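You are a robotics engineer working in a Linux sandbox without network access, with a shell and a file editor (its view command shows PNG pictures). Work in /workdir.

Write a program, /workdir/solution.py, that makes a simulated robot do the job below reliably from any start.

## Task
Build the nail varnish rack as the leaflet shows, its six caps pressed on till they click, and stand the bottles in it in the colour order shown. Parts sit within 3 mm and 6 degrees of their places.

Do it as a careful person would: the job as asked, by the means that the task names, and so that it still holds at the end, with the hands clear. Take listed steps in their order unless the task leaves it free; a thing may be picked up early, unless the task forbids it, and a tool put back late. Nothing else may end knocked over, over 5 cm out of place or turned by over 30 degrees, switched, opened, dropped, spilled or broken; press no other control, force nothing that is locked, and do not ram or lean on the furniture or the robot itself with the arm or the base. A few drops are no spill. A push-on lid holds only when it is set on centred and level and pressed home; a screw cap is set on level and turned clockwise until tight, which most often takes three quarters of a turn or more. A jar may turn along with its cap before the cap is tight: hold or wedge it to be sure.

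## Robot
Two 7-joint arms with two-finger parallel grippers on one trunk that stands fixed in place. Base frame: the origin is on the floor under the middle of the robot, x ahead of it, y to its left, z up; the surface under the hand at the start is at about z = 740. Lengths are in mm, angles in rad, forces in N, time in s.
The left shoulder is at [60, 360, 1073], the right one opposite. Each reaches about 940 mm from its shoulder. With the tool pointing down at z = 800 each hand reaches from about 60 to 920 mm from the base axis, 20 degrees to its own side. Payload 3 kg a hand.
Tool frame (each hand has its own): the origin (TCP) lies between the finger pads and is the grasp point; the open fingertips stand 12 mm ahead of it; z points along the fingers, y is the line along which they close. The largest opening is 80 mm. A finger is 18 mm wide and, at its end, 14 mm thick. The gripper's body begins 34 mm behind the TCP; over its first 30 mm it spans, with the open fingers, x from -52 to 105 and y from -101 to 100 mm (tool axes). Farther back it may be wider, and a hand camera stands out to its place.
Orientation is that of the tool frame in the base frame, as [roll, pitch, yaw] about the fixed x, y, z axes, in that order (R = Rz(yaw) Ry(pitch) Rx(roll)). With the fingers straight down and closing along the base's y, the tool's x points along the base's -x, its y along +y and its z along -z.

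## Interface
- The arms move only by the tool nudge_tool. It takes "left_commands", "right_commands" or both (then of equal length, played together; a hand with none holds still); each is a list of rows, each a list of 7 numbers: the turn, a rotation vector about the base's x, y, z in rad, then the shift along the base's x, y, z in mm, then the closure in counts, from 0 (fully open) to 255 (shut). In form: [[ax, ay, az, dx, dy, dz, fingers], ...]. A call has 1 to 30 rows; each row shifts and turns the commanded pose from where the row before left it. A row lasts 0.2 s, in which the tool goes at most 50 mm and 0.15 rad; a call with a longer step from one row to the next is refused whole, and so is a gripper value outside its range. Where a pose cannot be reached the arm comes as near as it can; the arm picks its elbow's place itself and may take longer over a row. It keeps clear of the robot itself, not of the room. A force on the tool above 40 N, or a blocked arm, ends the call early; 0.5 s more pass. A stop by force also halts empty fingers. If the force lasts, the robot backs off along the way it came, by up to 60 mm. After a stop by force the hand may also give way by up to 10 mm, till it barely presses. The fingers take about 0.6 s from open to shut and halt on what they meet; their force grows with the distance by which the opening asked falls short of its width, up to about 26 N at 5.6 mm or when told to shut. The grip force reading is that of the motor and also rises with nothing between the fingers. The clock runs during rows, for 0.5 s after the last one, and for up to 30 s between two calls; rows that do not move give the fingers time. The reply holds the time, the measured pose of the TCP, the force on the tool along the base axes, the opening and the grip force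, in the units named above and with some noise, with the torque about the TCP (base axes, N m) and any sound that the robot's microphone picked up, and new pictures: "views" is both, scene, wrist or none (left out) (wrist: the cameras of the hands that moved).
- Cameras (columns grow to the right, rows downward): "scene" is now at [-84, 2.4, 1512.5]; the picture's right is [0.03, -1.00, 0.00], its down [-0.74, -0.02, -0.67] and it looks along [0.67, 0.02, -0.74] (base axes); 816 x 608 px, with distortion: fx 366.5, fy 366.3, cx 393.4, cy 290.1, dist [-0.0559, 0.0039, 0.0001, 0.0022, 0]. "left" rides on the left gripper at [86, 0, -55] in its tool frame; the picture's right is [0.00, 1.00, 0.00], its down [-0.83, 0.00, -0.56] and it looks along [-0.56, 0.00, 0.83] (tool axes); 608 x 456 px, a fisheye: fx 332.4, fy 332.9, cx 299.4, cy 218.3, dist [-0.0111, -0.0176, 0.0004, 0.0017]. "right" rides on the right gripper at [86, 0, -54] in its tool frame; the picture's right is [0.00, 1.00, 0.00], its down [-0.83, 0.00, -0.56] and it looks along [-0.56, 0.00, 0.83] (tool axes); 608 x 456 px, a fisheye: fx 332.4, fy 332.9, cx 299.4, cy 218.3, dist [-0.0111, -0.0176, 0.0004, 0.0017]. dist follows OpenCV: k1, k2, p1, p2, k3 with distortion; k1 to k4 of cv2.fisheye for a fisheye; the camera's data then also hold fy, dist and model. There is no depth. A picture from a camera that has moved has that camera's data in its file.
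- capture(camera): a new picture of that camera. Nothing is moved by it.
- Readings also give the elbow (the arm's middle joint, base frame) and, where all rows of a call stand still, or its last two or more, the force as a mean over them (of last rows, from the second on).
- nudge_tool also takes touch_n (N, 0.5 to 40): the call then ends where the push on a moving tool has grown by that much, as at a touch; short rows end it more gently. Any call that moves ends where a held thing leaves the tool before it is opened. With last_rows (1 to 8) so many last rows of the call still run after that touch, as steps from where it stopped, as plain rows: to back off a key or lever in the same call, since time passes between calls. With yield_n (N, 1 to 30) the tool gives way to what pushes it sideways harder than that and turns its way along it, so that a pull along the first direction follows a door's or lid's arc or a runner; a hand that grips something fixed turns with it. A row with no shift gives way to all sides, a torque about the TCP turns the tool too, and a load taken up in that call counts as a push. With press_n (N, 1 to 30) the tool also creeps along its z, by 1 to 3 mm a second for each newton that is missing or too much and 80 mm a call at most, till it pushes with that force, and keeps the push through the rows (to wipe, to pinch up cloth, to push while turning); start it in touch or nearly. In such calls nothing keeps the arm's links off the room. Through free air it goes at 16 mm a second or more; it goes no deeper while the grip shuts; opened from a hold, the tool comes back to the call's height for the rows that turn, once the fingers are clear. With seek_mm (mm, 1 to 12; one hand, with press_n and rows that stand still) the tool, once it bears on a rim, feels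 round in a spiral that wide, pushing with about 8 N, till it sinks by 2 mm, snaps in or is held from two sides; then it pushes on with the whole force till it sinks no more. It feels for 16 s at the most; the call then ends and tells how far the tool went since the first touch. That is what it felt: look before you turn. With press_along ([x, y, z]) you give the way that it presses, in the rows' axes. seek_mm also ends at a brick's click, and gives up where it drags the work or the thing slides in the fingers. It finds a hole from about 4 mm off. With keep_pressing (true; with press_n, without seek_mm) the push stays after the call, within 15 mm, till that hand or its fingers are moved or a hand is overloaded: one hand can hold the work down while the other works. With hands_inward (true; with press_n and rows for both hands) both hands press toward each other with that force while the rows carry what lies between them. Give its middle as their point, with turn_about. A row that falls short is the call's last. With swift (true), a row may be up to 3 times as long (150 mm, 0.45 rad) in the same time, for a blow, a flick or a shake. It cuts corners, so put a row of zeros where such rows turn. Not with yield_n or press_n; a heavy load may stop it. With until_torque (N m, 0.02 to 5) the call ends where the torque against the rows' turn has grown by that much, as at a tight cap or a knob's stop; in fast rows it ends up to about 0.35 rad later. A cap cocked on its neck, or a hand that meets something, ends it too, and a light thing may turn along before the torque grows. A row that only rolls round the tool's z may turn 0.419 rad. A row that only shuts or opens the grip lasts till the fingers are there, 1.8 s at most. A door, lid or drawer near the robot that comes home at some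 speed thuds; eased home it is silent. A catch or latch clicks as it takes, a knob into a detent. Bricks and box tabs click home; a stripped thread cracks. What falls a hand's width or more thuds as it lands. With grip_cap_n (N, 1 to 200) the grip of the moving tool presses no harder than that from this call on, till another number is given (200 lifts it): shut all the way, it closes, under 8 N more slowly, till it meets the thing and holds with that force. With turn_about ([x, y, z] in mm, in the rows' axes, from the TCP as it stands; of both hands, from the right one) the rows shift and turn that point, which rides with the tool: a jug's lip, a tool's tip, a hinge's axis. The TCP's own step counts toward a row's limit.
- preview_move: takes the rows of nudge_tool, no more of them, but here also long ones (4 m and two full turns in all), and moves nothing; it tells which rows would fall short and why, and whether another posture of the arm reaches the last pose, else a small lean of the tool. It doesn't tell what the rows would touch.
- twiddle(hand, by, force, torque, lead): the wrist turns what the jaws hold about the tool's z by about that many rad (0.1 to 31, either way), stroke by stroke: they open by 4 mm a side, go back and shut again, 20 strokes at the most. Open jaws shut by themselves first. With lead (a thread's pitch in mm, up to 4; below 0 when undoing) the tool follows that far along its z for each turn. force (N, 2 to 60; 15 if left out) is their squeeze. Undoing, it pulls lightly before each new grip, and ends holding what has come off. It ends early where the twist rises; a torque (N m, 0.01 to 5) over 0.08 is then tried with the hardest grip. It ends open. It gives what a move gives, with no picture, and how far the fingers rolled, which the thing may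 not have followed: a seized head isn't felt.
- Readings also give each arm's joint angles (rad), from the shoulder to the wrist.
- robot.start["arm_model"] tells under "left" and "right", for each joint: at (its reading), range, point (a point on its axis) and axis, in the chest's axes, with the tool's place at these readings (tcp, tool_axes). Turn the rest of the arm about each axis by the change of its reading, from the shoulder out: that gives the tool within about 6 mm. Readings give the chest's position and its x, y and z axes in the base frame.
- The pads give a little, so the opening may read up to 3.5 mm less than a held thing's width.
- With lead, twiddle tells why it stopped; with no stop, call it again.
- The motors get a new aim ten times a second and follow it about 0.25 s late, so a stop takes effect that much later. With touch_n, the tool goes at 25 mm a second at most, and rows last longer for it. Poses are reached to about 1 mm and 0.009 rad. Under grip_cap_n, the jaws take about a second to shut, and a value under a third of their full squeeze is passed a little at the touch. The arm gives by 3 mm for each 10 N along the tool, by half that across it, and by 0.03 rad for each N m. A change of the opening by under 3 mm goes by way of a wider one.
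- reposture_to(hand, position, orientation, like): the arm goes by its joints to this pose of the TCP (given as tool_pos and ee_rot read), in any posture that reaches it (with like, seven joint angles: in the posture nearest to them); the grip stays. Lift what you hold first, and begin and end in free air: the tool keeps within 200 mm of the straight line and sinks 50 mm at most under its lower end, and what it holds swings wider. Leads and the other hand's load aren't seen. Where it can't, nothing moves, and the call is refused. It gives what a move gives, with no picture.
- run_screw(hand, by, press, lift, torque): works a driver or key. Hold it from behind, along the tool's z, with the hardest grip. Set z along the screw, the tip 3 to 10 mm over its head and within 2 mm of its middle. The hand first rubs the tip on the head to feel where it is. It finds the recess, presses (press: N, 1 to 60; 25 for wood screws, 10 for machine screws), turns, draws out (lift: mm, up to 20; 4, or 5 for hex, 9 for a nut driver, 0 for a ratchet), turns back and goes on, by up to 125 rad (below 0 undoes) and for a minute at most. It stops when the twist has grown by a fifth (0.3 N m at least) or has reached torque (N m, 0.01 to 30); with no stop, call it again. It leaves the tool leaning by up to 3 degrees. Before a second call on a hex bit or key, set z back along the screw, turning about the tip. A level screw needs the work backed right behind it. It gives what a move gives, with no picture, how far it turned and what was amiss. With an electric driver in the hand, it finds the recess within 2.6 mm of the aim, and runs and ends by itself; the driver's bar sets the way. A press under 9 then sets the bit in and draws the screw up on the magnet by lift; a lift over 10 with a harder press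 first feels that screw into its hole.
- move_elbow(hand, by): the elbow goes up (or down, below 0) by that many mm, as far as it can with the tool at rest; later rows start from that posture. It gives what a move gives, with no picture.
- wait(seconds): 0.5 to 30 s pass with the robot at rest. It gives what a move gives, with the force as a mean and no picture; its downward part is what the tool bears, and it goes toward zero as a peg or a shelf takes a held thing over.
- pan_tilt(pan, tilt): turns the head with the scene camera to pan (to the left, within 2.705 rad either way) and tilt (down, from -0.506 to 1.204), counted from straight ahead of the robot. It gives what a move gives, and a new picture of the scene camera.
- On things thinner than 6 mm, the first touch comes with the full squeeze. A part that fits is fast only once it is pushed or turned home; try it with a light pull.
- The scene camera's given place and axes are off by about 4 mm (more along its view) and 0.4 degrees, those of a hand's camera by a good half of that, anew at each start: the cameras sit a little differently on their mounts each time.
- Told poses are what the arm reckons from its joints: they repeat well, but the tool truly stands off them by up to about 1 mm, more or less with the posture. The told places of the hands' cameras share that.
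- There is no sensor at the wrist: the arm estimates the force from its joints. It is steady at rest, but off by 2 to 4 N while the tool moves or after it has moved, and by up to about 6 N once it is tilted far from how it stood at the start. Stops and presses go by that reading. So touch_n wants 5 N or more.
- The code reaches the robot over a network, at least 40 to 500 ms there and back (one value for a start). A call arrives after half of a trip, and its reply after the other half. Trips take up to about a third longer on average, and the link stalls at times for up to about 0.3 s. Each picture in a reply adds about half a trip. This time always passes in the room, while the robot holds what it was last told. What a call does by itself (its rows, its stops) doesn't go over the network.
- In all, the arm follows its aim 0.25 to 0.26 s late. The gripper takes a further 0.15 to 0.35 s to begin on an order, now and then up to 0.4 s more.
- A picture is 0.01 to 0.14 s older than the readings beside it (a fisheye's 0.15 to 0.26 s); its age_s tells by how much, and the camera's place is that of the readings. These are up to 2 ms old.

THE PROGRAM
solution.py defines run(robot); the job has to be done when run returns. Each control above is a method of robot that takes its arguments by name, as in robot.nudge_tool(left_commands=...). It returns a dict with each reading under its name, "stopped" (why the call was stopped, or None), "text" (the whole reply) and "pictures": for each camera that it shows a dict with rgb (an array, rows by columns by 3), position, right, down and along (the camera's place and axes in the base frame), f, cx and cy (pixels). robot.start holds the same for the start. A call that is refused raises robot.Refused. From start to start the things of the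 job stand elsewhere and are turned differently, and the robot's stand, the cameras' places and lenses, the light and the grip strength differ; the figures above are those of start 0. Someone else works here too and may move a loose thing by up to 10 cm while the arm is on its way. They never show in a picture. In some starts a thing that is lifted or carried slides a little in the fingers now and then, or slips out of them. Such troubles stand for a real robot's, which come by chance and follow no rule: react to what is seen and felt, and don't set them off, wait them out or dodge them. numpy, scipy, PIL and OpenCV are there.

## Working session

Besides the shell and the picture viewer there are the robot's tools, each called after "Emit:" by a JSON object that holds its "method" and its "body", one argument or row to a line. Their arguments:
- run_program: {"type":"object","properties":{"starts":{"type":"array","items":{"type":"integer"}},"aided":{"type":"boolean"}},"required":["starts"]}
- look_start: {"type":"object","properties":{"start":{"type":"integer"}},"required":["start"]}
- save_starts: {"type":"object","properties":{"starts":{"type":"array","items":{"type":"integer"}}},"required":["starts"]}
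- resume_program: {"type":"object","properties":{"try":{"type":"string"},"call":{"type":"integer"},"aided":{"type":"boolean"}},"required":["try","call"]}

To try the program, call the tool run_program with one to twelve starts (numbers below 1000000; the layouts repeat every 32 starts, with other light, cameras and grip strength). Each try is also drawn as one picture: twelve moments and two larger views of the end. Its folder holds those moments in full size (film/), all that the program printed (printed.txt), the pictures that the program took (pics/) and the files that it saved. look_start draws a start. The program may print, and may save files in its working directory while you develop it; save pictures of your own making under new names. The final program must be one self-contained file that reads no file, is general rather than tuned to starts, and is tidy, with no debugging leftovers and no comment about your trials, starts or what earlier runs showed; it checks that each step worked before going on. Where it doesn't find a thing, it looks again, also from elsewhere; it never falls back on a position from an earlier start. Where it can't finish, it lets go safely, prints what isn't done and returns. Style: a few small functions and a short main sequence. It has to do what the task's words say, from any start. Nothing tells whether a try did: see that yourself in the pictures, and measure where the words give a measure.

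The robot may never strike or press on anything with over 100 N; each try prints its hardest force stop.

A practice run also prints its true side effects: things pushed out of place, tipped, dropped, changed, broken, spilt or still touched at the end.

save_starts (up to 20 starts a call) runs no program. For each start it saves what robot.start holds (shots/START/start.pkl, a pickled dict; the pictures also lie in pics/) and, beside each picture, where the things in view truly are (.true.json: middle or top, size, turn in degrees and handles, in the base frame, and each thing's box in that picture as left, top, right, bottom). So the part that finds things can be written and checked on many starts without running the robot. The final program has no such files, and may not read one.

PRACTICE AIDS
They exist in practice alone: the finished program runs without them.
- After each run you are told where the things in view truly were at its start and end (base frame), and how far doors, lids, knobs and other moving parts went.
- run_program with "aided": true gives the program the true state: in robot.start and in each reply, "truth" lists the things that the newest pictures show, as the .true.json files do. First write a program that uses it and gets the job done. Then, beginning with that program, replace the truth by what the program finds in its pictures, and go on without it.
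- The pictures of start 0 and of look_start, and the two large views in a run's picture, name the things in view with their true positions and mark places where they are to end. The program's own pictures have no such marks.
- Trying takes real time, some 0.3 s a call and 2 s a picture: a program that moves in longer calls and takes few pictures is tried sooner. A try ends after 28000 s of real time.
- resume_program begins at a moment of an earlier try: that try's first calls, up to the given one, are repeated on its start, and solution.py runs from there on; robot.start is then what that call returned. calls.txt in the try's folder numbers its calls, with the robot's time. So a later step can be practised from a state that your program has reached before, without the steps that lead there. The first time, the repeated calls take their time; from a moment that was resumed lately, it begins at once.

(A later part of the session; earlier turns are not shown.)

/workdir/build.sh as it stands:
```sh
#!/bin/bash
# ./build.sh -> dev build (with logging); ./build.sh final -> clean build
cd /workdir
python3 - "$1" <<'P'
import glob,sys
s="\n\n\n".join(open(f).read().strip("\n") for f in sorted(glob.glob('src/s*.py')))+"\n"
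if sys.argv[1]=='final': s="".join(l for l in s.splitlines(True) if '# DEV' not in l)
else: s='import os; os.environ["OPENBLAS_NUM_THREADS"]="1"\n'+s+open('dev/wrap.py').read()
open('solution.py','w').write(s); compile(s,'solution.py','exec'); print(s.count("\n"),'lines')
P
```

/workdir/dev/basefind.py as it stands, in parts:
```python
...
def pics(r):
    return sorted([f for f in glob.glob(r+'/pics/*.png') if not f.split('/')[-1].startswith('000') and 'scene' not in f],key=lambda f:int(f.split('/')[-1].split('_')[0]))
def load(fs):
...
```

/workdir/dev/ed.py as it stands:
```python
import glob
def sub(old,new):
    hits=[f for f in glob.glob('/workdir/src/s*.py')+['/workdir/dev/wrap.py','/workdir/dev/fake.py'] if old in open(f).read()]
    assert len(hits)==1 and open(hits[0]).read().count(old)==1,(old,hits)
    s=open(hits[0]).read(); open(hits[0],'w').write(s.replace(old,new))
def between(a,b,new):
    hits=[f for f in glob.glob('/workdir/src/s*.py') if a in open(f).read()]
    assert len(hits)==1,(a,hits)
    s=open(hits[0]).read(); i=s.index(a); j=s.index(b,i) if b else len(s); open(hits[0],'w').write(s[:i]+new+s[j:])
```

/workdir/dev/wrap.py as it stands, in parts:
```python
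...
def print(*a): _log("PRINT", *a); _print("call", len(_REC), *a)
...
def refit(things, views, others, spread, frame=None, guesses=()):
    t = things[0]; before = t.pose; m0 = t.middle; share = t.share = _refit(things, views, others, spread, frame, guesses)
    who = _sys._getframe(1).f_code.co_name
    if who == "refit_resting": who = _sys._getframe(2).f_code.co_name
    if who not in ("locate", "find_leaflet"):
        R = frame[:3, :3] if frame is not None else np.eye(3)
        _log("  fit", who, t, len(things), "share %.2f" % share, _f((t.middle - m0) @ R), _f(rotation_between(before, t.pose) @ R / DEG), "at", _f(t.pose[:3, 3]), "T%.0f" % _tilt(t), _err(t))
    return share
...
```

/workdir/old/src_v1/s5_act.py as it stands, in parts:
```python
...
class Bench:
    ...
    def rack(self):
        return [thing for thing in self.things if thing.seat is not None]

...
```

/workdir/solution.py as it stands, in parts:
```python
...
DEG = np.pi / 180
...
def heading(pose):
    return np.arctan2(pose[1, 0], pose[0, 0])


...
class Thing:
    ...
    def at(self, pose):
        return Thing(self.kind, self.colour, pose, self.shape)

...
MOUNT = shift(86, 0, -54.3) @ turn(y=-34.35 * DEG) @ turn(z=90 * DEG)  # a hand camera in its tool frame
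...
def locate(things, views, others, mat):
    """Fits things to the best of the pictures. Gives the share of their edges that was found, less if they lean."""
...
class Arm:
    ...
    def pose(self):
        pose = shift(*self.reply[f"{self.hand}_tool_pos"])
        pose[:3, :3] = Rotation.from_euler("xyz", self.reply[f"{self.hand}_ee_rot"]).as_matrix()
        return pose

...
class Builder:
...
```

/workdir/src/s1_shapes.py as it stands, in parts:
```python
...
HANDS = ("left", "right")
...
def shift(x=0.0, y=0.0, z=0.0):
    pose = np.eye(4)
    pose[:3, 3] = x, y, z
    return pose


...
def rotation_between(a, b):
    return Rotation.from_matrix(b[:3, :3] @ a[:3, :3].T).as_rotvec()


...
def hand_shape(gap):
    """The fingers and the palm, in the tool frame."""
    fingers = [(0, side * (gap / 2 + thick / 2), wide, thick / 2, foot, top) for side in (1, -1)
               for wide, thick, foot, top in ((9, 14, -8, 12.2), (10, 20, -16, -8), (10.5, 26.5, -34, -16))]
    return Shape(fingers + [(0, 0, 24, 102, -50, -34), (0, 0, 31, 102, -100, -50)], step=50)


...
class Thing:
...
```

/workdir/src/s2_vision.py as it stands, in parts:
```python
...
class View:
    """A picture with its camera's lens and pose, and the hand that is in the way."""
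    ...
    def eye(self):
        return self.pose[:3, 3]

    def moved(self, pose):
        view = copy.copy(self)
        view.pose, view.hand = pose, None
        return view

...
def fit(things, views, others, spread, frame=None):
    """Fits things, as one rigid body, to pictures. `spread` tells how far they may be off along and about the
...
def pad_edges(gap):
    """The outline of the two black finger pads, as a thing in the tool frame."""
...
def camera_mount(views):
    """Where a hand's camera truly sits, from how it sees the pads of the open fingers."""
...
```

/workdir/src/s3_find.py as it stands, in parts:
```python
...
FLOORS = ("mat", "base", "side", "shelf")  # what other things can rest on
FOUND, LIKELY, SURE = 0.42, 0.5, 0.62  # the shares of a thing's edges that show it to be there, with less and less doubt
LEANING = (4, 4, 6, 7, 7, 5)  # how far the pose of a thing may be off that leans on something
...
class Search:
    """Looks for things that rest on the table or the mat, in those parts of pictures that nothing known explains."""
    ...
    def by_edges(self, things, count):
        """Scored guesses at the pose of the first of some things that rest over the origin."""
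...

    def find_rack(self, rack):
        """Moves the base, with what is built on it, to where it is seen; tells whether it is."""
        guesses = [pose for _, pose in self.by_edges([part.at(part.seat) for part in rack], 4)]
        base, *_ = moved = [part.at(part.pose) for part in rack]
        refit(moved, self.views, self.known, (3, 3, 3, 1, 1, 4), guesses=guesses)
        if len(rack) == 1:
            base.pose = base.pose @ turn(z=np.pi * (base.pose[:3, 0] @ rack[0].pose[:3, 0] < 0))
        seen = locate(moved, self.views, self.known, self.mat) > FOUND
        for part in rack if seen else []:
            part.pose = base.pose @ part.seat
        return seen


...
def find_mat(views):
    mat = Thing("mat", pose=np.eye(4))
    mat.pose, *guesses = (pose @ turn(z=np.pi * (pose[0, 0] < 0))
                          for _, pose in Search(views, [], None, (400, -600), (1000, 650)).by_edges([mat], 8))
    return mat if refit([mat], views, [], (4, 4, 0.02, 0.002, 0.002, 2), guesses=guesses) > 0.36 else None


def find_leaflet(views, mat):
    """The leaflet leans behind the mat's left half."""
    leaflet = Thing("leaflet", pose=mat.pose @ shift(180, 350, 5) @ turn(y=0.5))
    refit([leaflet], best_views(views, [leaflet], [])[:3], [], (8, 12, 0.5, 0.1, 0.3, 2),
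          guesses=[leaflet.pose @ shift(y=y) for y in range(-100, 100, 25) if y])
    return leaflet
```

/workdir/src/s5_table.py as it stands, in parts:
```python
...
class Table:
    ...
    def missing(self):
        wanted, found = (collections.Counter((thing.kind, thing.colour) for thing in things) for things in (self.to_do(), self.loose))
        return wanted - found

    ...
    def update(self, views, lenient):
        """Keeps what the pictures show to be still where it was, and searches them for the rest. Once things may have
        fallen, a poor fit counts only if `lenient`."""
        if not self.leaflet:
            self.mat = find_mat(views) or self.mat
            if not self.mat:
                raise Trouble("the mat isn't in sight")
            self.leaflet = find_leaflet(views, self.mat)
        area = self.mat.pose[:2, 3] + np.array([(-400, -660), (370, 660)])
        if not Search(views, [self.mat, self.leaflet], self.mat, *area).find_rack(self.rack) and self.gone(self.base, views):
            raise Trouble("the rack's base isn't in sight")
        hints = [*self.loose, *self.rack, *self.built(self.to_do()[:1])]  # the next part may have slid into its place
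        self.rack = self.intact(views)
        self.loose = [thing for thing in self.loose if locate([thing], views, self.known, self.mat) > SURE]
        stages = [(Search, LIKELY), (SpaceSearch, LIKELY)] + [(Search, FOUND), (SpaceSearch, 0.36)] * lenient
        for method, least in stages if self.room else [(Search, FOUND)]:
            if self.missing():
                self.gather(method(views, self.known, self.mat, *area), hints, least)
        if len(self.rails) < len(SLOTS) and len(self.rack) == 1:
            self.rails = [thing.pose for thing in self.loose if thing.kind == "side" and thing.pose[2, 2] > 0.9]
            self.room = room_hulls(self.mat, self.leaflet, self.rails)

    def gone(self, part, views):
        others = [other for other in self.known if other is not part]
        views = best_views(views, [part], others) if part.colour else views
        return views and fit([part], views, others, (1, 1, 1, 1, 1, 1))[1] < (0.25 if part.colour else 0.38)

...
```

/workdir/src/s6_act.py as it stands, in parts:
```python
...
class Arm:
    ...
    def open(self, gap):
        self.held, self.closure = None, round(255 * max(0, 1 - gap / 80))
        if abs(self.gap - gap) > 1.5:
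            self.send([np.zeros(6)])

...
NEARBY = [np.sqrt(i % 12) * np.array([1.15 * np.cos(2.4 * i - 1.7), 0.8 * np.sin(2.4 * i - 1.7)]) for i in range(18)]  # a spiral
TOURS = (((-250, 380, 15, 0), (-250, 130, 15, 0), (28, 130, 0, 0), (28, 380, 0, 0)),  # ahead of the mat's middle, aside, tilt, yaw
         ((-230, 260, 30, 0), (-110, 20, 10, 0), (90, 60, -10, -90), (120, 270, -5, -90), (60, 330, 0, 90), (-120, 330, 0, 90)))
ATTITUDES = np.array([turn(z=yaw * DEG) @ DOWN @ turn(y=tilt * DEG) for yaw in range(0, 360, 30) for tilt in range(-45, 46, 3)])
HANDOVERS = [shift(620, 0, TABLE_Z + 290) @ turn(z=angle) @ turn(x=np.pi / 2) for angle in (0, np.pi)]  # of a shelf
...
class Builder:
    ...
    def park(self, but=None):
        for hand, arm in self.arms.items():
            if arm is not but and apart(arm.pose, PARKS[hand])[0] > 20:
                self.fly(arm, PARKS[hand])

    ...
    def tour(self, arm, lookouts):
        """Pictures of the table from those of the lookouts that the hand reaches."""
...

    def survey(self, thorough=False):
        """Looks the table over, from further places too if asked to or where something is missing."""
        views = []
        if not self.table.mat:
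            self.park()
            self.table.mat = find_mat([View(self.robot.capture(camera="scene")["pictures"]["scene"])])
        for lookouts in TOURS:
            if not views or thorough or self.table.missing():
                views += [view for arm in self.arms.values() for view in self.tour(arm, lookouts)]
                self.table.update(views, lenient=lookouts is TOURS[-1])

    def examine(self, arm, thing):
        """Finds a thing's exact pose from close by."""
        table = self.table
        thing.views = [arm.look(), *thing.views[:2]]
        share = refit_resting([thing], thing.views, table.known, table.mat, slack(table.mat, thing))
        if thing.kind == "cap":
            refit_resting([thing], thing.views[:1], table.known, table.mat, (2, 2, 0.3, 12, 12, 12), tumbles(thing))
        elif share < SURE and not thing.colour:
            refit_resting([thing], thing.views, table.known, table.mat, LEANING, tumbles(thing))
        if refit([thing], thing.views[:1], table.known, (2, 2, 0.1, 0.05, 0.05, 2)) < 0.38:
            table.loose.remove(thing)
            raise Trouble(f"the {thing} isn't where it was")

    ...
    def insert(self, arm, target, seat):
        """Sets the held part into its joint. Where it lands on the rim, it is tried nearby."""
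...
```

```bash
cd /workdir && python3 - <<'E'
import sys; sys.path.insert(0,'dev')
from ed import *
sub('''FOUND, LIKELY, SURE = 0.42, 0.5, 0.62  # the shares of a thing's edges that show it to be there, with less and less doubt''',
    '''FAINT, FOUND, LIKELY, SURE = 0.36, 0.42, 0.5, 0.62  # the shares of a thing's edges that show it, with less and less doubt''')
sub('''    def find_rack(self, rack):''','''    def find_rack(self, rack, least):''')
sub('''self.known, self.mat) > FOUND
        for part in rack''','''self.known, self.mat) > least
        for part in rack''')
sub('''guesses=guesses) > 0.36 else None''','''guesses=guesses) > FAINT else None''')
sub('''(SpaceSearch, 0.36)''','''(SpaceSearch, FAINT)''')
sub('''        if not Search(views, [self.mat, self.leaflet], self.mat, *area).find_rack(self.rack) and self.gone(self.base, views):
''','''        search = Search(views, [self.mat, self.leaflet], self.mat, *area)
        if not search.find_rack(self.rack, FAINT if lenient and len(self.rack) == 1 else FOUND) and self.gone(self.base, views):
''')
between('''    def survey(self, thorough=False):''','''    def examine(self''','''    def tours(self, lookouts):
        return [view for arm in self.arms.values() for view in self.tour(arm, lookouts)]

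    def survey(self, thorough=False):
        """Looks the table over, from further places too if asked to or where something is missing."""
        if not self.table.mat:
            self.park()
            self.table.mat = find_mat([View(self.robot.capture(camera="scene")["pictures"]["scene"])])
        views = self.tours(LOOKOUTS)
        with contextlib.suppress(Trouble):
            self.table.update(views, lenient=False)
            if not thorough and not self.table.missing():
                return
        self.table.update(views + self.tours(FURTHER_LOOKOUTS), lenient=True)

''')
between('TOURS = (','ATTITUDES =','''LOOKOUTS = ((-250, 380, 15, 0), (-250, 130, 15, 0), (28, 130, 0, 0), (28, 380, 0, 0))  # ahead of the mat's middle, aside, tilt, yaw
FURTHER_LOOKOUTS = ((-230, 260, 30, 0), (-110, 20, 10, 0), (90, 60, -10, -90), (120, 270, -5, -90), (60, 330, 0, 90), (-120, 330, 0, 90))
''')
E
grep -n "TOURS\|find_rack" src/*.py dev/wrap.py dev/fake.py; cat src/s4_plan.py
```

```text
src/s3_find.py:225:    def find_rack(self, rack, least):
src/s5_table.py:48:        if not search.find_rack(self.rack, FAINT if lenient and len(self.rack) == 1 else FOUND) and self.gone(self.base, views):
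# ---------------------------------------------------------------- planning

SHOULDERS = {"left": np.array([60.0, 360, 1073]), "right": np.array([60.0, -360, 1073])}
UPPER_ARM, FOREARM = 326.6, 392.8
PARKS = {hand: shift(380, SHOULDERS[hand][1], 1080) @ DOWN for hand in HANDS}
PLAY = 12  # by how much the jaws open wider than what they take
HANDLING = 3.0  # the cost of one pick and place


def corner(a, b, opposite):
    return np.arccos(np.minimum((a ** 2 + b ** 2 - opposite ** 2) / (2 * a * b), 1))


def posture(hand, poses):
    """For tool poses, with the elbow up: the middles of the balls that cover the wrist and forearm, rough joint
    angles (counted as on the right arm), and the strain on the arm, which is infinite where it can't reach."""
    shoulder, x, z = SHOULDERS[hand], poses[:, :3, 0], poses[:, :3, 2]
    flange = poses[:, :3, 3] - 207 * z
    forearm, square = unit((flange - shoulder) * (1, 1, 0)), 1
    for _ in range(3):
        axis = unit(np.cross(z, forearm))
        link = np.cross(axis, z)
        wrist = flange - 88 * link
        stretch, out = norm(wrist - shoulder, axis=1), unit((wrist - shoulder) * (1, 1, 0))
        drop = np.arcsin((shoulder - wrist)[:, 2] / stretch)
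        slope = (drop + corner(stretch, FOREARM, UPPER_ARM))[:, None]
        forearm = out * np.cos(slope - 0.15) - UP * np.sin(slope - 0.15)
        square = np.minimum(square, (axis * np.cross(out, UP)).sum(1))
    to_elbow = UP * np.sin(slope) - out * np.cos(slope)
    balls = np.stack([flange + 55 * z, flange, wrist - 70 * axis, wrist, wrist + 70 * axis,
                      wrist + 100 * to_elbow, wrist + 200 * to_elbow], 1)
    to_other_hand = norm(balls[..., :2] - PARKS[hand][:2, 3] * (1, -1), axis=-1).min(1)
    easy = -np.sign(shoulder[1]) * np.pi / 4
    roll = wrap(np.arctan2((x * axis).sum(1), -(x * link).sum(1)), easy)
    lean, twist = drop - corner(stretch, UPPER_ARM, FOREARM) + 1.315, -np.sign(axis[:, 2]) * np.arccos(square.clip(-1, 1))
    joints = np.c_[np.arctan2(out[:, 1], out[:, 0]), lean, 0 * lean, slope[:, 0] - lean + 1.782, twist,
                   np.arccos((z * forearm).sum(1).clip(-1, 1)) - 0.362, -roll]
    strains = np.array([ramp(stretch, 685, 718), ramp(stretch, 712, 718), ramp(stretch, 320, 300), ramp(square, 0.7, 0.3),
                        ramp(abs(roll - easy), 2.3, 2.65), ramp(to_other_hand, 330, 210)])
    return balls, joints, np.where(strains.max(0) < 1, 1.5 * strains.sum(0) + 0.03 * roll ** 2, np.inf)


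@functools.cache
def hand_points(gap):
    """Points on the surface of the hand, of its camera and of what stands out at its back."""
    extras = Shape([(79, 0, 20, 23, -90, -44), (83, 0, 24, 23, -90, -56), (-42, 0, 10, 100, -56, -42)], step=50)
    points = []
    for low, high in hand_shape(gap).boxes + extras.boxes:
        box = np.array(list(itertools.product(*(np.linspace(a, b, int((b - a) / 8) + 2) for a, b in zip(low, high)))))
        points.append(box[((box == low) & (1, 1, 0) | (box == high)).any(1)])
    return np.float32(np.vstack(points))


BALL = np.float32([turn(z=2.4 * i)[:3, :3] @ turn(y=1.5 * (i / 60) ** 0.5)[:3, 2] * -58 for i in range(60)])


def world_hulls(things):
    return [carry(thing.pose, hull) for thing in things for hull in thing.shape.hulls]


def room_hulls(mat, leaflet, rail_poses):
    """The mat, the walls, the shirts, the table's edge, the leaflet and the low rails that the sides stand in."""
    walls = Shape([(670, 0, 300, 1500, 0, 900), (0, -945, 900, 300, 0, 900), (0, 950, 500, 300, 0, 60),
                   (-510, 0, 100, 900, 0, 8)], step=500)
    rails = Shape([(0, 0, 48, 10, 0, 8)], step=50)
    board = [carry(leaflet.pose, np.array([[0, y, z] for y in (-212, 212) for z in (up, up + 4)])) for up in range(0, 300, 4)]
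    return (world_hulls([mat, Thing("walls", pose=mat.pose, shape=walls), *(Thing("rails", "", pose, rails) for pose in rail_poses)])
            + [np.r_[strip, strip + (200, 0, 0)] for strip in board])


class Terrain:
    """Height maps of what the hand has to keep off, widened by a small, a middling and a large margin."""

    ORIGIN = np.array([0, -1000])

    def __init__(self, hulls):
        self.maps = np.zeros((3, 1200, 2000), np.int16)
        for hull in sorted(hulls, key=lambda hull: hull[:, 2].max()):
            outline = cv2.convexHull(np.int32((hull[:, :2] - self.ORIGIN).round())[:, ::-1].copy())
            top = round(hull[:, 2].max() - TABLE_Z)
            for heights, margin in zip(self.maps, (2, 5, 10)):
                cv2.fillConvexPoly(heights, outline, top)
                cv2.polylines(heights, [outline], True, top, 2 * margin if top > MAT_TOP + 1 else 2)

    def headroom(self, points):
        """How high each set of points is above each map."""
        cells = np.clip(np.int32(points[..., :2] - self.ORIGIN + 0.5), 0, np.array(self.maps.shape[1:]) - 1)
        cells = cells[..., 0] * self.maps.shape[2] + cells[..., 1]
        return np.array([(points[..., 2] - heights.take(cells)).min(-1) for heights in self.maps]) - TABLE_Z

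    def hand_room(self, hand, poses, gap, load=np.zeros((0, 3))):
        poses = np.float32(poses)
        points = np.float32(np.r_[hand_points(round(gap)), load]) @ poses[:, :3, :3].transpose(0, 2, 1) + poses[:, None, :3, 3]
        arm = (posture(hand, poses)[0][:, :, None] + BALL).reshape(len(poses), -1, 3)
        return np.minimum(self.headroom(points), self.headroom(arm)[2])

    def admits(self, hand, pose, gap, leeway):
        nearer = shift(*leeway * unit(SHOULDERS[hand] - pose[:3, 3])) @ pose
        return np.isfinite(posture(hand, nearer[None])[2][0]) and self.hand_room(hand, pose[None], gap)[0, 0] > -leeway

    def cost(self, hand, poses, gap):
        """How awkward tool poses are, and how poor the camera's view from low down; infinite where the arm can't
        reach or would touch something."""
        cost = posture(hand, poses)[2] + (np.arccos(np.minimum(-poses[:, 2, 2], 1)) / 0.55) ** 2 + ramp(poses[:, 2, 0], -0.1, -0.6)
        reached = np.isfinite(cost)
        if reached.any():
            room = self.hand_room(hand, poses[reached], gap)
            cost[reached] += np.select(room < 0.7, (np.inf, 3, 0.8))
        return cost

    def free_spots(self, mat, radius, count):
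        """Level places with room around them, best those that both hands reach with ease."""
        room = cv2.distanceTransform(np.uint8(self.maps[0] <= MAT_TOP + 1), cv2.DIST_L2, 3)
        spots = np.array(list(itertools.product(range(int(mat.pose[0, 3]) - 330, 720, 10), range(-400, 401, 10), [0])))
        around = spots[:, None] + (radius + 12) * np.array([[1, 1, 0], [1, -1, 0], [-1, 1, 0], [-1, -1, 0]])
        room = room[tuple((spots[:, :2] - self.ORIGIN).T)] - radius
        score = np.minimum(room, 100) - 0.2 * norm(spots - (480, 0, 0), axis=1)
        score[(room < 12) | (np.ptp(ground([mat], around), axis=1) > 0) & (radius < 100)] = -np.inf
        for _ in range(count):
            spot = spots[np.argmax(score)]
            if np.isfinite(score.max()):
                yield shift(*spot[:2], ground([mat], spot))
            score[norm(spots - spot, axis=1) < 130] = -np.inf


def grasps(points, width, tilts, aheads=(0,), turns=(np.eye(4),), play=PLAY, cost=0.0):
    """Tool poses in a thing's frame, each with the width between the jaws, their opening and a cost."""
    return [(shift(*point) @ turned @ DOWN @ turn(y=tilt * DEG) @ shift(z=-ahead), width, width + play,
             cost + 0.03 * norm(np.subtract(point, points[0])) + 0.04 * (ahead - aheads[0]) ** 2)
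            for point, turned, ahead in itertools.product(points, turns, aheads) for tilt in {*tilts, *np.negative(tilts)}]


def askew(*angles):
    return [turn(y=angle * DEG) @ ACROSS[0] for angle in angles]


ACROSS, ENDWISE = (turn(z=np.pi / 2), turn(z=-np.pi / 2)), (turn(x=np.pi / 2), turn(x=-np.pi / 2))
GRASPS = {
    "side": grasps([(33, 0, 76)], 10, (0, 10, 20, 30), (4,), (np.eye(4), turn(z=np.pi)))
    + grasps([(46, 0, 68), (46, 0, 64)], 46, (45, 50, 70, 90, 110, 120), (10, 13, 16, 18), ACROSS, play=6, cost=4)
    + grasps([(-14, 0, 27)], 54, (0, 20), (10, 13), ENDWISE, play=8, cost=5),
    "shelf": grasps([(0, y, 6.5) for y in (0, -24, 24, -48, 48)], 44, (0, 10, 20, 30), (8, 10, 12), ACROSS[:1])
    + grasps([(0, 24, 8.5), (0, -24, 8.5)], 16, (0,), (9.5,), play=18, cost=2.5)
    + grasps([(0, y, 6.5) for y in (24, -24, 52, -52)], 44, (150, 165, 180), (8, 11, 13), ACROSS[:1])
    + grasps([(0, y, 6.5) for y in (0, -30, 30)], 44.5, (0, 25, 155, 180), (2, 5, 9), askew(30, -30), cost=3)
    + grasps([(15, y, 6.5) for y in (24, -24)], 13, (0, 25), (0, 7), askew(90), play=18, cost=1),
    "cap": grasps([(0, 0, 7)], 16, (0, 10, 20, 30, 40, 50, 60, 75, 90, 105, 120, 135, 150, 165, 180), (8, 10, 12, 13.5))
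    + grasps([(0, 0, 7)], 14, (0,), (7, 11, 14), ENDWISE, cost=1),
    "bottle": grasps([(0, 0, 57)], 18, (0, 10, 20, 30, 45, 55, 70, 90), (0, 8)) + grasps([(0, 0, 67)], 17.5, (40, 50), (7, 10), cost=3.5)
    + grasps([(0, 0, 17)], 30, (45, 60, 75, 90, 105, 120, 130), (2, 7), cost=0.2)
    + grasps([(0, 0, 17)], 30, (60, 75, 105, 120), (11.5,), play=5, cost=6) + grasps([(0, 0, 38)], 76, (0,), (2, 9), ENDWISE, play=4, cost=8),
}
SYMMETRY = {"side": 1, "shelf": 2, "cap": 24, "bottle": 24}


def grasp_costs(terrain, kind, pose):
    """For each hand and grasp, the least cost of holding a thing in a pose, and the tool's pose for that."""
    holds, _, gaps, extras = (np.array(part) for part in zip(*GRASPS[kind]))
    tools = np.array([pose @ turn(z=2 * np.pi * i / SYMMETRY[kind]) @ holds for i in range(SYMMETRY[kind])])
    costs = np.full((len(HANDS), *tools.shape[:2]), np.inf)
    downward, sideways = (0.6, 0.22) if SYMMETRY[kind] > 2 else (0.49, 0.495)  # limits of the tool's lean
    for cost, hand in zip(costs, HANDS):
        for gap in set(gaps):
            usable = (tools[..., 2, 2] < -downward) & (abs(tools[..., 2, 1]) < sideways) & (gaps == gap)
            cost[usable] = terrain.cost(hand, tools[usable], gap) + 20 * tools[usable][:, 2, 1] ** 2
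    return costs.min(1) + extras / 2, tools[costs.argmin(1), np.arange(len(holds))]


@dataclass
class Transfer:
    hand: str
    width: float
    gap: float
    grasp: np.ndarray  # the tool in the thing's frame
    target: np.ndarray  # the thing's pose afterwards; None for any free spot
    final: bool
    cost: float


def dislike(tools, shunned):
    """What tool poses cost more for being like shunned ones."""
    return sum(3 * np.exp(-norm((tools - tool)[..., :3, :] / (0.5, 0.5, 0.5, 30), axis=(-2, -1)) ** 2) for tool in shunned)


def plan(terrain, mat, thing, goals, relays, shunned):
    """The first pick and place of the easiest way to one of the goals, with changes of grip at relays."""
    poses = [levelled(thing), *goals, *relays]
    if np.isinf(grasp_costs(terrain, thing.kind, poses[0])[0]).all():
        return None
    costs, tools = (np.array(part) for part in zip(*(grasp_costs(terrain, thing.kind, pose) for pose in poses)))
    costs += dislike(tools, shunned)
    rests = [0] + [np.argmin(norm(poses - settled(mat, thing.at(pose)), axis=(1, 2))) for pose in poses[1:]]
    steps = np.array([(costs[rest] + costs).min((1, 2)) for rest in rests]) + HANDLING
    remaining = np.r_[np.inf, np.zeros(len(goals)), np.full(len(relays), np.inf)]
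    for _ in range(4):
        remaining[1:] = np.minimum(remaining, (steps + remaining).min(1))[1:]
    stop = np.argmin(steps[0] + remaining)
    if np.isinf(steps[0, stop] + remaining[stop]):
        return None
    hand, index = np.unravel_index(np.argmin(costs[0] + costs[stop]), costs.shape[1:])
    grasp = inv(thing.pose) @ tools[0, hand, index]
    return Transfer(HANDS[hand], *GRASPS[thing.kind][index][1:3], grasp, tools[stop, hand, index] @ inv(grasp),
                    stop <= len(goals), steps[0, stop] + remaining[stop])


def snatch(terrain, cap, shunned):
    """For a cap that is hard to get at: the best of many more grasps, with the jaws askew to it if need be."""
    holds = np.array([DOWN @ turn(y=tilt * DEG) @ turn(x=lean * DEG) @ shift(x, 0, -ahead) for tilt, lean, x, ahead
                      in itertools.product(range(-52, 41, 4), (0, -7, 7), (0, -4, 4), (9, 12, 14.5))])
    extras = 0.08 * (norm(holds[:, :3, 3], axis=1) - 9) ** 2 + 30 * holds[:, 2, 1] ** 2
    transfers = []
    for hand, yaw in itertools.product(HANDS, range(0, 360, 10)):
        tools = shift(*cap.middle) @ turn(z=yaw * DEG) @ holds
        askew = np.arcsin(np.minimum(abs(tools[:, :3, 1] @ cap.pose[:3, 2]), 1))
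        costs = terrain.cost(hand, tools, 28) + extras + 6 * np.sin(2 * askew) ** 2 + dislike(tools, shunned)
        best = np.argmin(costs)
        width = np.interp(askew[best] / DEG, (20, 45, 80), (16, 17.5, 14))
        transfers.append(Transfer(hand, width, 28, inv(cap.pose) @ tools[best], None, False, costs[best]))
    return min((transfer for transfer in transfers if np.isfinite(transfer.cost)), key=lambda transfer: transfer.cost, default=None)


def relay_poses(kind, spots, upright):
    """Poses in which a thing can be put down. A cap or shelf that is let go leaning falls into place."""
    leans = {"cap": (18, 105), "shelf": (30, 65, 150)}.get(kind, ())
    rests = (RESTS[kind] + [resting(kind, 0, lean * DEG) for lean in leans])[:1 if upright else None]
    turns = [1 if SYMMETRY[kind] > 2 and abs(rest[2, 2]) > 0.99 else 8 for rest in rests]
    return [spot @ turn(z=2 * np.pi * i / count) @ rest for spot in spots for rest, count in zip(rests, turns) for i in range(count)]


def site_cost(mat, base):
    """How ill the base stands for building on it: rocking on the mat's edge, or far from the shoulders."""
    seats = carry(base.pose, np.array([part.pose[:3, 3] for part in LEAFLET]))
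    inside, outside = ((abs(carry(inv(mat.pose), points)) - mat.shape.high)[:, :2].max(1)
                       for points in (0.7 * seats + 0.3 * base.middle, base.points))
    reach = np.min([norm((seats - shoulder)[:, :2], axis=1) for shoulder in SHOULDERS.values()], axis=0).max()
    return 25 * ramp(max(-inside.max(), outside.min()), 15, -15) + 0.3 * max(reach - 800, 0)


def push_paths(mat, base, direction, distance):
    """The tool's paths for pushing the base along one of its axes with open fingers: along x at the plate's
    trailing edge, along y at the wall of the leading slot."""
    wall, lift = (79, 17) if direction[1] else (-80, 2)
    frame = shift(*base.middle[:2]) @ turn(z=heading(base.pose) + np.arctan2(direction[1], direction[0]))
    for aside, spin, tilt in itertools.product((0, 20, -20), (0, 180), (0, 15, -15, 30, -30)):
        tool = turn(z=spin * DEG) @ DOWN @ turn(y=tilt * DEG)
        tips = carry(tool, np.array(list(itertools.product((-9, 9), (-54, 54), (-2, 12.2)))))
        spots = [frame @ shift(wall - 12 - tips[:, 0].max() + ahead, aside) for ahead in range(0, distance + 11, 10)]
        yield np.array([shift(z=ground([mat], carry(spot, tips[:, None] + 15 * RING)).max() + lift - tips[:, 2].min()) @ spot @ tool
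                        for spot in spots])


def sweep(hand, start, goal, step):
    """Tool poses on the straight way from start to goal, rolling the way that the wrist can."""
    ends = []
    for pose, roll in zip((start, goal), -posture(hand, np.array([start, goal]))[1][:, 6]):
        lean = unit(np.cross(pose[:3, 2], UP)) * np.arccos(min(-pose[2, 2], 1))
        x, y, _ = pose[:3, 3] - SHOULDERS[hand]
        ends.append(np.r_[pose[:3, 3], lean, wrap(heading(turn(*-lean) @ pose @ DOWN), np.arctan2(y, x) + roll)])
    way = ends[1] - ends[0]
    count = int(max(norm(way[:3]) / step, (3 * norm(way[3:6]) + abs(way[6])) / 0.14)) + 1
    return [shift(*at[:3]) @ turn(*at[3:6]) @ turn(z=at[6]) @ DOWN for at in np.linspace(*ends, count + 1)[1:]]


def raised(pose, z):
    return shift(z=max(0, z - pose[2, 3])) @ pose


def route(terrain, hand, start, goal, gap, load):
    """The bends of the lowest clear way from above the start to above the goal."""
    routes = []
    for detour in (0, 80, 160):
        bends = [shift(*detour * unit((np.array([450, 0, 0]) - pose[:3, 3]) * (1, 1, 0))) @ pose for pose in (start, goal) if detour]
        bends = [start, *bends, goal]
        poses = np.array([start] + [pose for a, b in zip(bends, bends[1:]) for pose in sweep(hand, a, b, 12)])
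        z = (poses[:, 2, 3] - terrain.hand_room(hand, poses, gap, load)[2]).max() + 25
        routes.append((max(z, min(start[2, 3], goal[2, 3])) + detour, [raised(pose, min(z, 1100)) for pose in bends]))
    return min(routes, key=lambda pair: pair[0])[1]
```

```bash
cd /workdir && ./build.sh final && python3 dev/lint.py; cp solution.py old/solution_v8_clean.py; rm -rf old/src_v8; cp -r src old/src_v8
cat >> solution.py <<'E'


_find = Search.find_rack
def run(robot):
    def spy(self, rack, least):
        if FORCE and least == FOUND:
            print("forced miss"); return False
        ok = _find(self, rack, least)
        b = rack[0].at(rack[0].pose)
        print("find_rack", len(self.views), least, ok, b.pose[:3, 3].round(1), round(heading(b.pose) / DEG, 1), round(locate([b], self.views, self.known, self.mat), 2))
        return ok
    Search.find_rack = spy
    for FORCE in (False, True):
        builder = Builder(robot)
        if FORCE:
            for arm in builder.arms.values():
                arm.reply = robot.wait(seconds=0.5)
        try:
            builder.survey()
        except Trouble as t:
            print(t)
        print("missing", builder.table.missing(), [(inv(MOUNT) @ a.mount)[:3, 3].round(1) for a in builder.arms.values()])
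        builder.park()
E
```

```text
1690 lines
longest lines [142, 142, 142, 145, 145] over 120: 70
longest functions [(21, 'best_push'), (22, 'fit'), (22, 'fit_part'), (22, 'update'), (24, 'climb'), (27, 'posture')]
['            print(f"Trouble: {trouble}.")', '    print("Not fitted: " + ", ".join(map(str, left)) if left else "The rack is built and filled.")']
```

Emit:
{"method": "run_program", "body": {
  "starts": [281,313,345],
  "aided": true
}}

```text
start 281: the program ran to its end; ended at 207 s after 103 calls; force stops 0; side effects: none; picture: runs/026_start281/film.png
truly, at the start (base frame, mm): rack base middle [853.0, -11.0, 756.0], turned -3.0 degrees; stepped rack side middle [688.0, -128.0, 798.0], turned -90.0 degrees; stepped rack side middle [688.0, -174.0, 798.0], turned -90.0 degrees; rack shelf middle [491.0, 272.0, 751.0], turned 171.0 degrees; red varnish bottle middle [750.0, -335.0, 784.0], turned 47.0 degrees; orange varnish bottle middle [515.0, -456.0, 778.0], turned -91.0 degrees; yellow varnish bottle middle [880.0, -306.0, 755.0], turned -88.0 degrees; rack shelf middle [638.0, 285.0, 752.0], turned -90.0 degrees; green varnish bottle middle [584.0, -114.0, 784.0], turned 53.0 degrees; teal varnish bottle middle [459.0, -350.0, 755.0], turned 93.0 degrees; blue varnish bottle middle [519.0, -248.0, 784.0], turned 24.0 degrees; rack shelf middle [650.0, 67.0, 752.0], turned 64.0 degrees; purple varnish bottle middle [457.0, -37.0, 755.0], turned 84.0 degrees; pink varnish bottle middle [571.0, -234.0, 784.0], turned -66.0 degrees; white varnish bottle middle [653.0, -285.0, 784.0], turned -78.0 degrees; gold end cap middle [808.0, 427.0, 747.0], turned 169.0 degrees
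truly, at the end (base frame, mm): rack base middle [853.0, -11.0, 756.0], turned -3.0 degrees; stepped rack side middle [688.0, -128.0, 798.0], turned -90.0 degrees; stepped rack side middle [688.0, -174.0, 798.0], turned -90.0 degrees; rack shelf middle [491.0, 272.0, 751.0], turned 171.0 degrees; red varnish bottle middle [750.0, -335.0, 784.0], turned 47.0 degrees; orange varnish bottle middle [515.0, -456.0, 778.0], turned -91.0 degrees; yellow varnish bottle middle [880.0, -306.0, 755.0], turned -88.0 degrees; rack shelf middle [638.0, 285.0, 752.0], turned -90.0 degrees; green varnish bottle middle [584.0, -114.0, 784.0], turned 53.0 degrees; teal varnish bottle middle [459.0, -350.0, 755.0], turned 93.0 degrees; blue varnish bottle middle [519.0, -248.0, 784.0], turned 24.0 degrees; rack shelf middle [650.0, 67.0, 752.0], turned 64.0 degrees; purple varnish bottle middle [457.0, -37.0, 755.0], turned 84.0 degrees; pink varnish bottle middle [571.0, -234.0, 784.0], turned -66.0 degrees; white varnish bottle middle [653.0, -285.0, 784.0], turned -78.0 degrees; gold end cap middle [808.0, 427.0, 747.0], turned 169.0 degrees
find_rack 8 0.42 True [853.5  -9.3 745.3] 87.5 0.55
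missing Counter() [array([ 0.3,  0.6, -1.4]), array([ 0.1, -0.9, -0.7])]
forced miss
find_rack 20 0.36 True [853.2  -8.3 745.6] 87.5 0.47
missing Counter({('side', ''): 1}) [array([ 0.3,  0.6, -1.4]), array([ 0.1, -0.9, -0.7])]

start 313: the program ran to its end; ended at 201 s after 103 calls; force stops 0; side effects: none; picture: runs/026_start313/film.png
truly, at the start (base frame, mm): rack base middle [853.0, -11.0, 756.0], turned -3.0 degrees; stepped rack side middle [688.0, -128.0, 798.0], turned -90.0 degrees; stepped rack side middle [688.0, -174.0, 798.0], turned -90.0 degrees; rack shelf middle [491.0, 272.0, 751.0], turned 171.0 degrees; red varnish bottle middle [750.0, -335.0, 784.0], turned 47.0 degrees; orange varnish bottle middle [515.0, -456.0, 778.0], turned -91.0 degrees; yellow varnish bottle middle [880.0, -306.0, 755.0], turned -88.0 degrees; rack shelf middle [638.0, 285.0, 752.0], turned -90.0 degrees; green varnish bottle middle [584.0, -114.0, 784.0], turned 53.0 degrees; teal varnish bottle middle [459.0, -350.0, 755.0], turned 93.0 degrees; blue varnish bottle middle [519.0, -248.0, 784.0], turned 24.0 degrees; rack shelf middle [650.0, 67.0, 752.0], turned 64.0 degrees; purple varnish bottle middle [457.0, -37.0, 755.0], turned 84.0 degrees; pink varnish bottle middle [571.0, -234.0, 784.0], turned -66.0 degrees; white varnish bottle middle [653.0, -285.0, 784.0], turned -78.0 degrees; gold end cap middle [808.0, 427.0, 747.0], turned 169.0 degrees
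truly, at the end (base frame, mm): rack base middle [853.0, -11.0, 756.0], turned -3.0 degrees; stepped rack side middle [688.0, -128.0, 798.0], turned -90.0 degrees; stepped rack side middle [688.0, -174.0, 798.0], turned -90.0 degrees; rack shelf middle [491.0, 272.0, 751.0], turned 171.0 degrees; red varnish bottle middle [750.0, -335.0, 784.0], turned 47.0 degrees; orange varnish bottle middle [515.0, -456.0, 778.0], turned -91.0 degrees; yellow varnish bottle middle [880.0, -306.0, 755.0], turned -88.0 degrees; rack shelf middle [638.0, 285.0, 752.0], turned -90.0 degrees; green varnish bottle middle [584.0, -114.0, 784.0], turned 53.0 degrees; teal varnish bottle middle [459.0, -350.0, 755.0], turned 93.0 degrees; blue varnish bottle middle [519.0, -248.0, 784.0], turned 24.0 degrees; rack shelf middle [650.0, 67.0, 752.0], turned 64.0 degrees; purple varnish bottle middle [457.0, -37.0, 755.0], turned 84.0 degrees; pink varnish bottle middle [571.0, -234.0, 784.0], turned -66.0 degrees; white varnish bottle middle [653.0, -285.0, 784.0], turned -78.0 degrees; gold end cap middle [808.0, 427.0, 747.0], turned 169.0 degrees
find_rack 8 0.42 True [853.9 -10.4 745.3] 87.4 0.6
missing Counter() [array([ 0.7,  2.1, -3.7]), array([ 1.9, -1.3, -1.1])]
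forced miss
find_rack 20 0.36 True [853.3  -9.2 745.6] 87.5 0.63
missing Counter() [array([ 0.7,  2.1, -3.7]), array([ 1.8, -1.3, -1.1])]

start 345: the program ran to its end; ended at 200 s after 101 calls; force stops 0; side effects: none; picture: runs/026_start345/film.png
truly, at the start (base frame, mm): rack base middle [853.0, -11.0, 756.0], turned -3.0 degrees; stepped rack side middle [688.0, -128.0, 798.0], turned -90.0 degrees; stepped rack side middle [688.0, -174.0, 798.0], turned -90.0 degrees; rack shelf middle [491.0, 272.0, 751.0], turned 171.0 degrees; red varnish bottle middle [750.0, -335.0, 784.0], turned 47.0 degrees; orange varnish bottle middle [515.0, -456.0, 778.0], turned -91.0 degrees; yellow varnish bottle middle [880.0, -306.0, 755.0], turned -88.0 degrees; rack shelf middle [638.0, 285.0, 752.0], turned -90.0 degrees; green varnish bottle middle [584.0, -114.0, 784.0], turned 53.0 degrees; teal varnish bottle middle [459.0, -350.0, 755.0], turned 93.0 degrees; blue varnish bottle middle [519.0, -248.0, 784.0], turned 24.0 degrees; rack shelf middle [650.0, 67.0, 752.0], turned 64.0 degrees; purple varnish bottle middle [457.0, -37.0, 755.0], turned 84.0 degrees; pink varnish bottle middle [571.0, -234.0, 784.0], turned -66.0 degrees; white varnish bottle middle [653.0, -285.0, 784.0], turned -78.0 degrees; gold end cap middle [808.0, 427.0, 747.0], turned 169.0 degrees
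truly, at the end (base frame, mm): rack base middle [853.0, -11.0, 756.0], turned -3.0 degrees; stepped rack side middle [688.0, -128.0, 798.0], turned -90.0 degrees; stepped rack side middle [688.0, -174.0, 798.0], turned -90.0 degrees; rack shelf middle [491.0, 272.0, 751.0], turned 171.0 degrees; red varnish bottle middle [750.0, -335.0, 784.0], turned 47.0 degrees; orange varnish bottle middle [515.0, -456.0, 778.0], turned -91.0 degrees; yellow varnish bottle middle [880.0, -306.0, 755.0], turned -88.0 degrees; rack shelf middle [638.0, 285.0, 752.0], turned -90.0 degrees; green varnish bottle middle [584.0, -114.0, 784.0], turned 53.0 degrees; teal varnish bottle middle [459.0, -350.0, 755.0], turned 93.0 degrees; blue varnish bottle middle [519.0, -248.0, 784.0], turned 24.0 degrees; rack shelf middle [650.0, 67.0, 752.0], turned 64.0 degrees; purple varnish bottle middle [457.0, -37.0, 755.0], turned 84.0 degrees; pink varnish bottle middle [571.0, -234.0, 784.0], turned -66.0 degrees; white varnish bottle middle [653.0, -285.0, 784.0], turned -78.0 degrees; gold end cap middle [808.0, 427.0, 747.0], turned 169.0 degrees
find_rack 8 0.42 True [854.2 -11.4 744.7] 87.3 0.61
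missing Counter() [array([-0.1,  2. , -0.8]), array([2.3, 0.7, 1.1])]
forced miss
find_rack 20 0.36 True [853.2 -10.6 745. ] 87.3 0.59
missing Counter() [array([-0.1,  2. , -0.8]), array([2.3, 0.7, 1.1])]
```

```bash
cd /workdir && ./build.sh final && cat > dev/mounts.py <<'E'
import sys; sys.path.insert(0,'dev')
from basefind import *
def two(arg):
    r,k=(arg.split(':')+['0'])[:2]; k=int(k); out=[arg]
    fs=pics(r)[k:k+8]
    for hand in HANDS:
        views=[]
        for f in fs:
            if hand in f:
                p=json.load(open(f[:-4]+'.json')); p['rgb']=np.array(Image.open(f).convert('RGB')); views.append(View(p))
        fitted=[]
        for y, z in itertools.product((-2.5, 0, 2.5), (-4, 0, 4)):
            guess = MOUNT @ shift(0, y, z)
            move, share = fit([pad_edges(80)], [view.moved(guess) for view in views], [], (2, 2, 2, 0.01, 0.01, 0.05), guess)
            fitted.append((round(share,2), tuple((inv(MOUNT)@inv(move) @ guess)[:3,3].round(1).tolist())))
        out.append(f'  {hand} '+' '.join(f'{s}{p}' for s,p in sorted(set(fitted),reverse=True)[:4]))
    return '\n'.join(out)
if __name__=='__main__':
    with Pool(2) as P:
        for l in P.imap(two,sys.argv[1:]): print(l,flush=True)
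E
export OMP_NUM_THREADS=1 OPENBLAS_NUM_THREADS=1; python3 dev/mounts.py runs/025_start281:0 runs/025_start281:8 runs/026_start281; python3 dev/basefind.py runs/026_start281; ls runs/026_start281/pics | head -12; cat runs/026_start281/pics/000_left.json; echo; cat runs/025_start281/pics/000_left.json
```

```text
1690 lines
runs/025_start281:0
  left 0.89(0.3, 0.6, -1.4)
  right 0.89(0.1, -0.9, -0.7) 0.57(-2.2, 0.6, 3.2)
runs/025_start281:8
  left 0.89(0.3, 0.6, -1.4)
  right 0.89(0.1, -0.9, -0.7) 0.56(-2.2, 0.6, 3.2)
runs/026_start281
  left 0.89(0.3, 0.6, -1.4) 0.89(0.3, 0.5, -1.4)
  right 0.89(0.1, -0.9, -0.7) 0.57(-2.1, 0.6, 3.2)
000_left.json
000_left.png
000_right.json
000_right.png
000_scene.json
000_scene.png
006_scene.json
006_scene.png
009_left.json
009_left.png
012_left.json
012_left.png
{"position": [471.7, 308.0, 1107.7], "right": [-0.0013, 1.0, 0.0001], "down": [0.8273, 0.001, 0.5618], "along": [0.5618, 0.0009, -0.8273], "f": 332.4, "cx": 299.4, "cy": 218.3, "fy": 332.9, "dist": [-0.0111, -0.0176, 0.0004, 0.0017], "model": "fisheye", "age_s": 0.216}
{"position": [471.7, 308.0, 1107.7], "right": [-0.0013, 1.0, 0.0001], "down": [0.8273, 0.001, 0.5618], "along": [0.5618, 0.0009, -0.8273], "f": 332.4, "cx": 299.4, "cy": 218.3, "fy": 332.9, "dist": [-0.0111, -0.0176, 0.0004, 0.0017], "model": "fisheye", "age_s": 0.216}multiprocessing.pool.RemoteTraceback: 
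"""
Traceback (most recent call last):
  File "/workdir/dev/basefind.py", line 35, in one
    ok=s.find_rack(T.rack); S.locate=old
TypeError: Search.find_rack() missing 1 required positional argument: 'least'
"""

The above exception was the direct cause of the following exception:

Traceback (most recent call last):
  File "/workdir/dev/basefind.py", line 40, in <module>
    for l in P.imap(one,sys.argv[1:]): print(l,flush=True)
             ~~~~~~^^^^^^^^^^^^^^^^^^
TypeError: Search.find_rack() missing 1 required positional argument: 'least'
```

Emit:
{"method": "save_starts", "body": {
  "starts": [281]
}}

```text
shots/281: start.pkl, pics/000_scene.true.json, pics/000_right.true.json, pics/000_left.true.json
```

```bash
cd /workdir && cat > dev/exact.py <<'E'
import sys,pickle; sys.path.insert(0,'dev')
from basefind import *
st=pickle.load(open('shots/281/start.pkl','rb'))
class R: start=st
def loadx(fs):
    out=[]
    for hand in HANDS:
        told=inv(Arm(R,hand).pose)@View(st['pictures'][hand]).pose
        views=[]
        for f in fs:
            if hand in f:
                p=json.load(open(f[:-4]+'.json')); p['rgb']=np.array(Image.open(f).convert('RGB')); v=View(p)
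                tool=v.pose@inv(told); u,_,w=np.linalg.svd(tool[:3,:3]); tool[:3,:3]=u@w
                v.hand=Thing('hand',pose=tool,shape=hand_shape(80)); views.append(v)
        mount=camera_mount(views[:4])
        for v in views: v.pose=v.hand.pose@mount
        out+=views
    return out
for hand in HANDS:
    told=inv(Arm(R,hand).pose)@View(st['pictures'][hand]).pose; print(hand,(inv(MOUNT)@told)[:3,3].round(2),(rotation_between(MOUNT,told)/DEG).round(2))
def two(arg):
    r,k=(arg.split(':')+['0'])[:2]; k=int(k)
    first=loadx(pics(r)[:8]); views=loadx(pics(r)[k:k+8])
    mat=find_mat(first); leaflet=find_leaflet(first,mat)
    area = mat.pose[:2, 3] + np.array([(-400, -660), (370, 660)])
    s=Search(views,[mat,leaflet],mat,*area); T=Table()
    g=s.by_edges([T.base.at(np.eye(4))],4); L=[]
    for sc,p in [(0,T.base.pose)]+g:
        b=T.base.at(p); sh=refit([b],views,s.known,(3,3,3,1,1,4)); L.append(f"\n   {sc:.2f}@{p[:3,3].round()}{heading(p)/DEG:.0f}>{sh:.2f}/{locate([b],views,s.known,mat):.2f} {b.pose[:3,3].round()}")
    return f"{arg} mat {mat.pose[:2,3].round(1)} leaf {leaflet.pose[:2,3].round()} {s.find_rack(T.rack,FOUND)} "+' '.join(L)
if __name__=='__main__':
    with Pool(2) as P:
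        for l in P.imap(two,sys.argv[1:]): print(l,flush=True)
E
export OMP_NUM_THREADS=1 OPENBLAS_NUM_THREADS=1; python3 dev/exact.py runs/025_start281:0 runs/025_start281:8 runs/025_start281:16 runs/026_start281
```

```text
left [ 0.51 -0.1   0.14] [-0.03  0.06  0.02]
right [ 0.76 -0.17  0.25] [-0.03  0.05 -0.05]
runs/025_start281:0 mat [668.7  17.8] leaf [841. 348.] True 
   0.00@[650.   0. 740.]0>0.18/0.21 [663.  -9. 747.] 
   0.34@[842.  -9. 740.]85>0.40/0.54 [854.  -9. 745.] 
   0.32@[857. -12. 740.]85>0.57/0.54 [854.  -9. 745.] 
   0.27@[854.   3. 740.]90>0.28/0.53 [854.  -9. 745.] 
   0.26@[848. -24. 740.]80>0.39/0.34 [855. -15. 743.]
runs/025_start281:8 mat [668.7  17.8] leaf [841. 348.] True 
   0.00@[650.   0. 740.]0>0.20/0.18 [660.  -6. 750.] 
   0.34@[842.  -9. 740.]85>0.42/0.51 [853. -10. 746.] 
   0.33@[857. -12. 740.]85>0.57/0.56 [853. -10. 746.] 
   0.28@[854.   3. 740.]90>0.28/0.51 [853. -10. 746.] 
   0.27@[848. -24. 740.]80>0.23/0.39 [856. -16. 742.]
runs/025_start281:16 mat [668.7  17.8] leaf [841. 348.] True 
   0.00@[650.   0. 740.]0>0.19/0.15 [654.  -1. 747.] 
   0.34@[842.  -9. 740.]85>0.42/0.51 [853.  -9. 745.] 
   0.33@[857.  -9. 740.]90>0.58/0.56 [853.  -9. 745.] 
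   0.27@[842.   6. 740.]90>0.26/0.51 [853.  -9. 745.] 
   0.26@[848. -24. 740.]80>0.20/0.29 [856. -16. 742.]
runs/026_start281 mat [669.  22.] leaf [841. 348.] True 
   0.00@[650.   0. 740.]0>0.17/0.20 [659.  -9. 747.] 
   0.33@[842. -11. 740.]85>0.41/0.50 [854.  -9. 745.] 
   0.32@[857. -11. 740.]85>0.57/0.55 [854.  -9. 745.] 
   0.27@[842.   4. 740.]90>0.31/0.35 [856.  -2. 744.] 
   0.26@[857.   4. 740.]90>0.33/0.50 [854.  -9. 745.]
```

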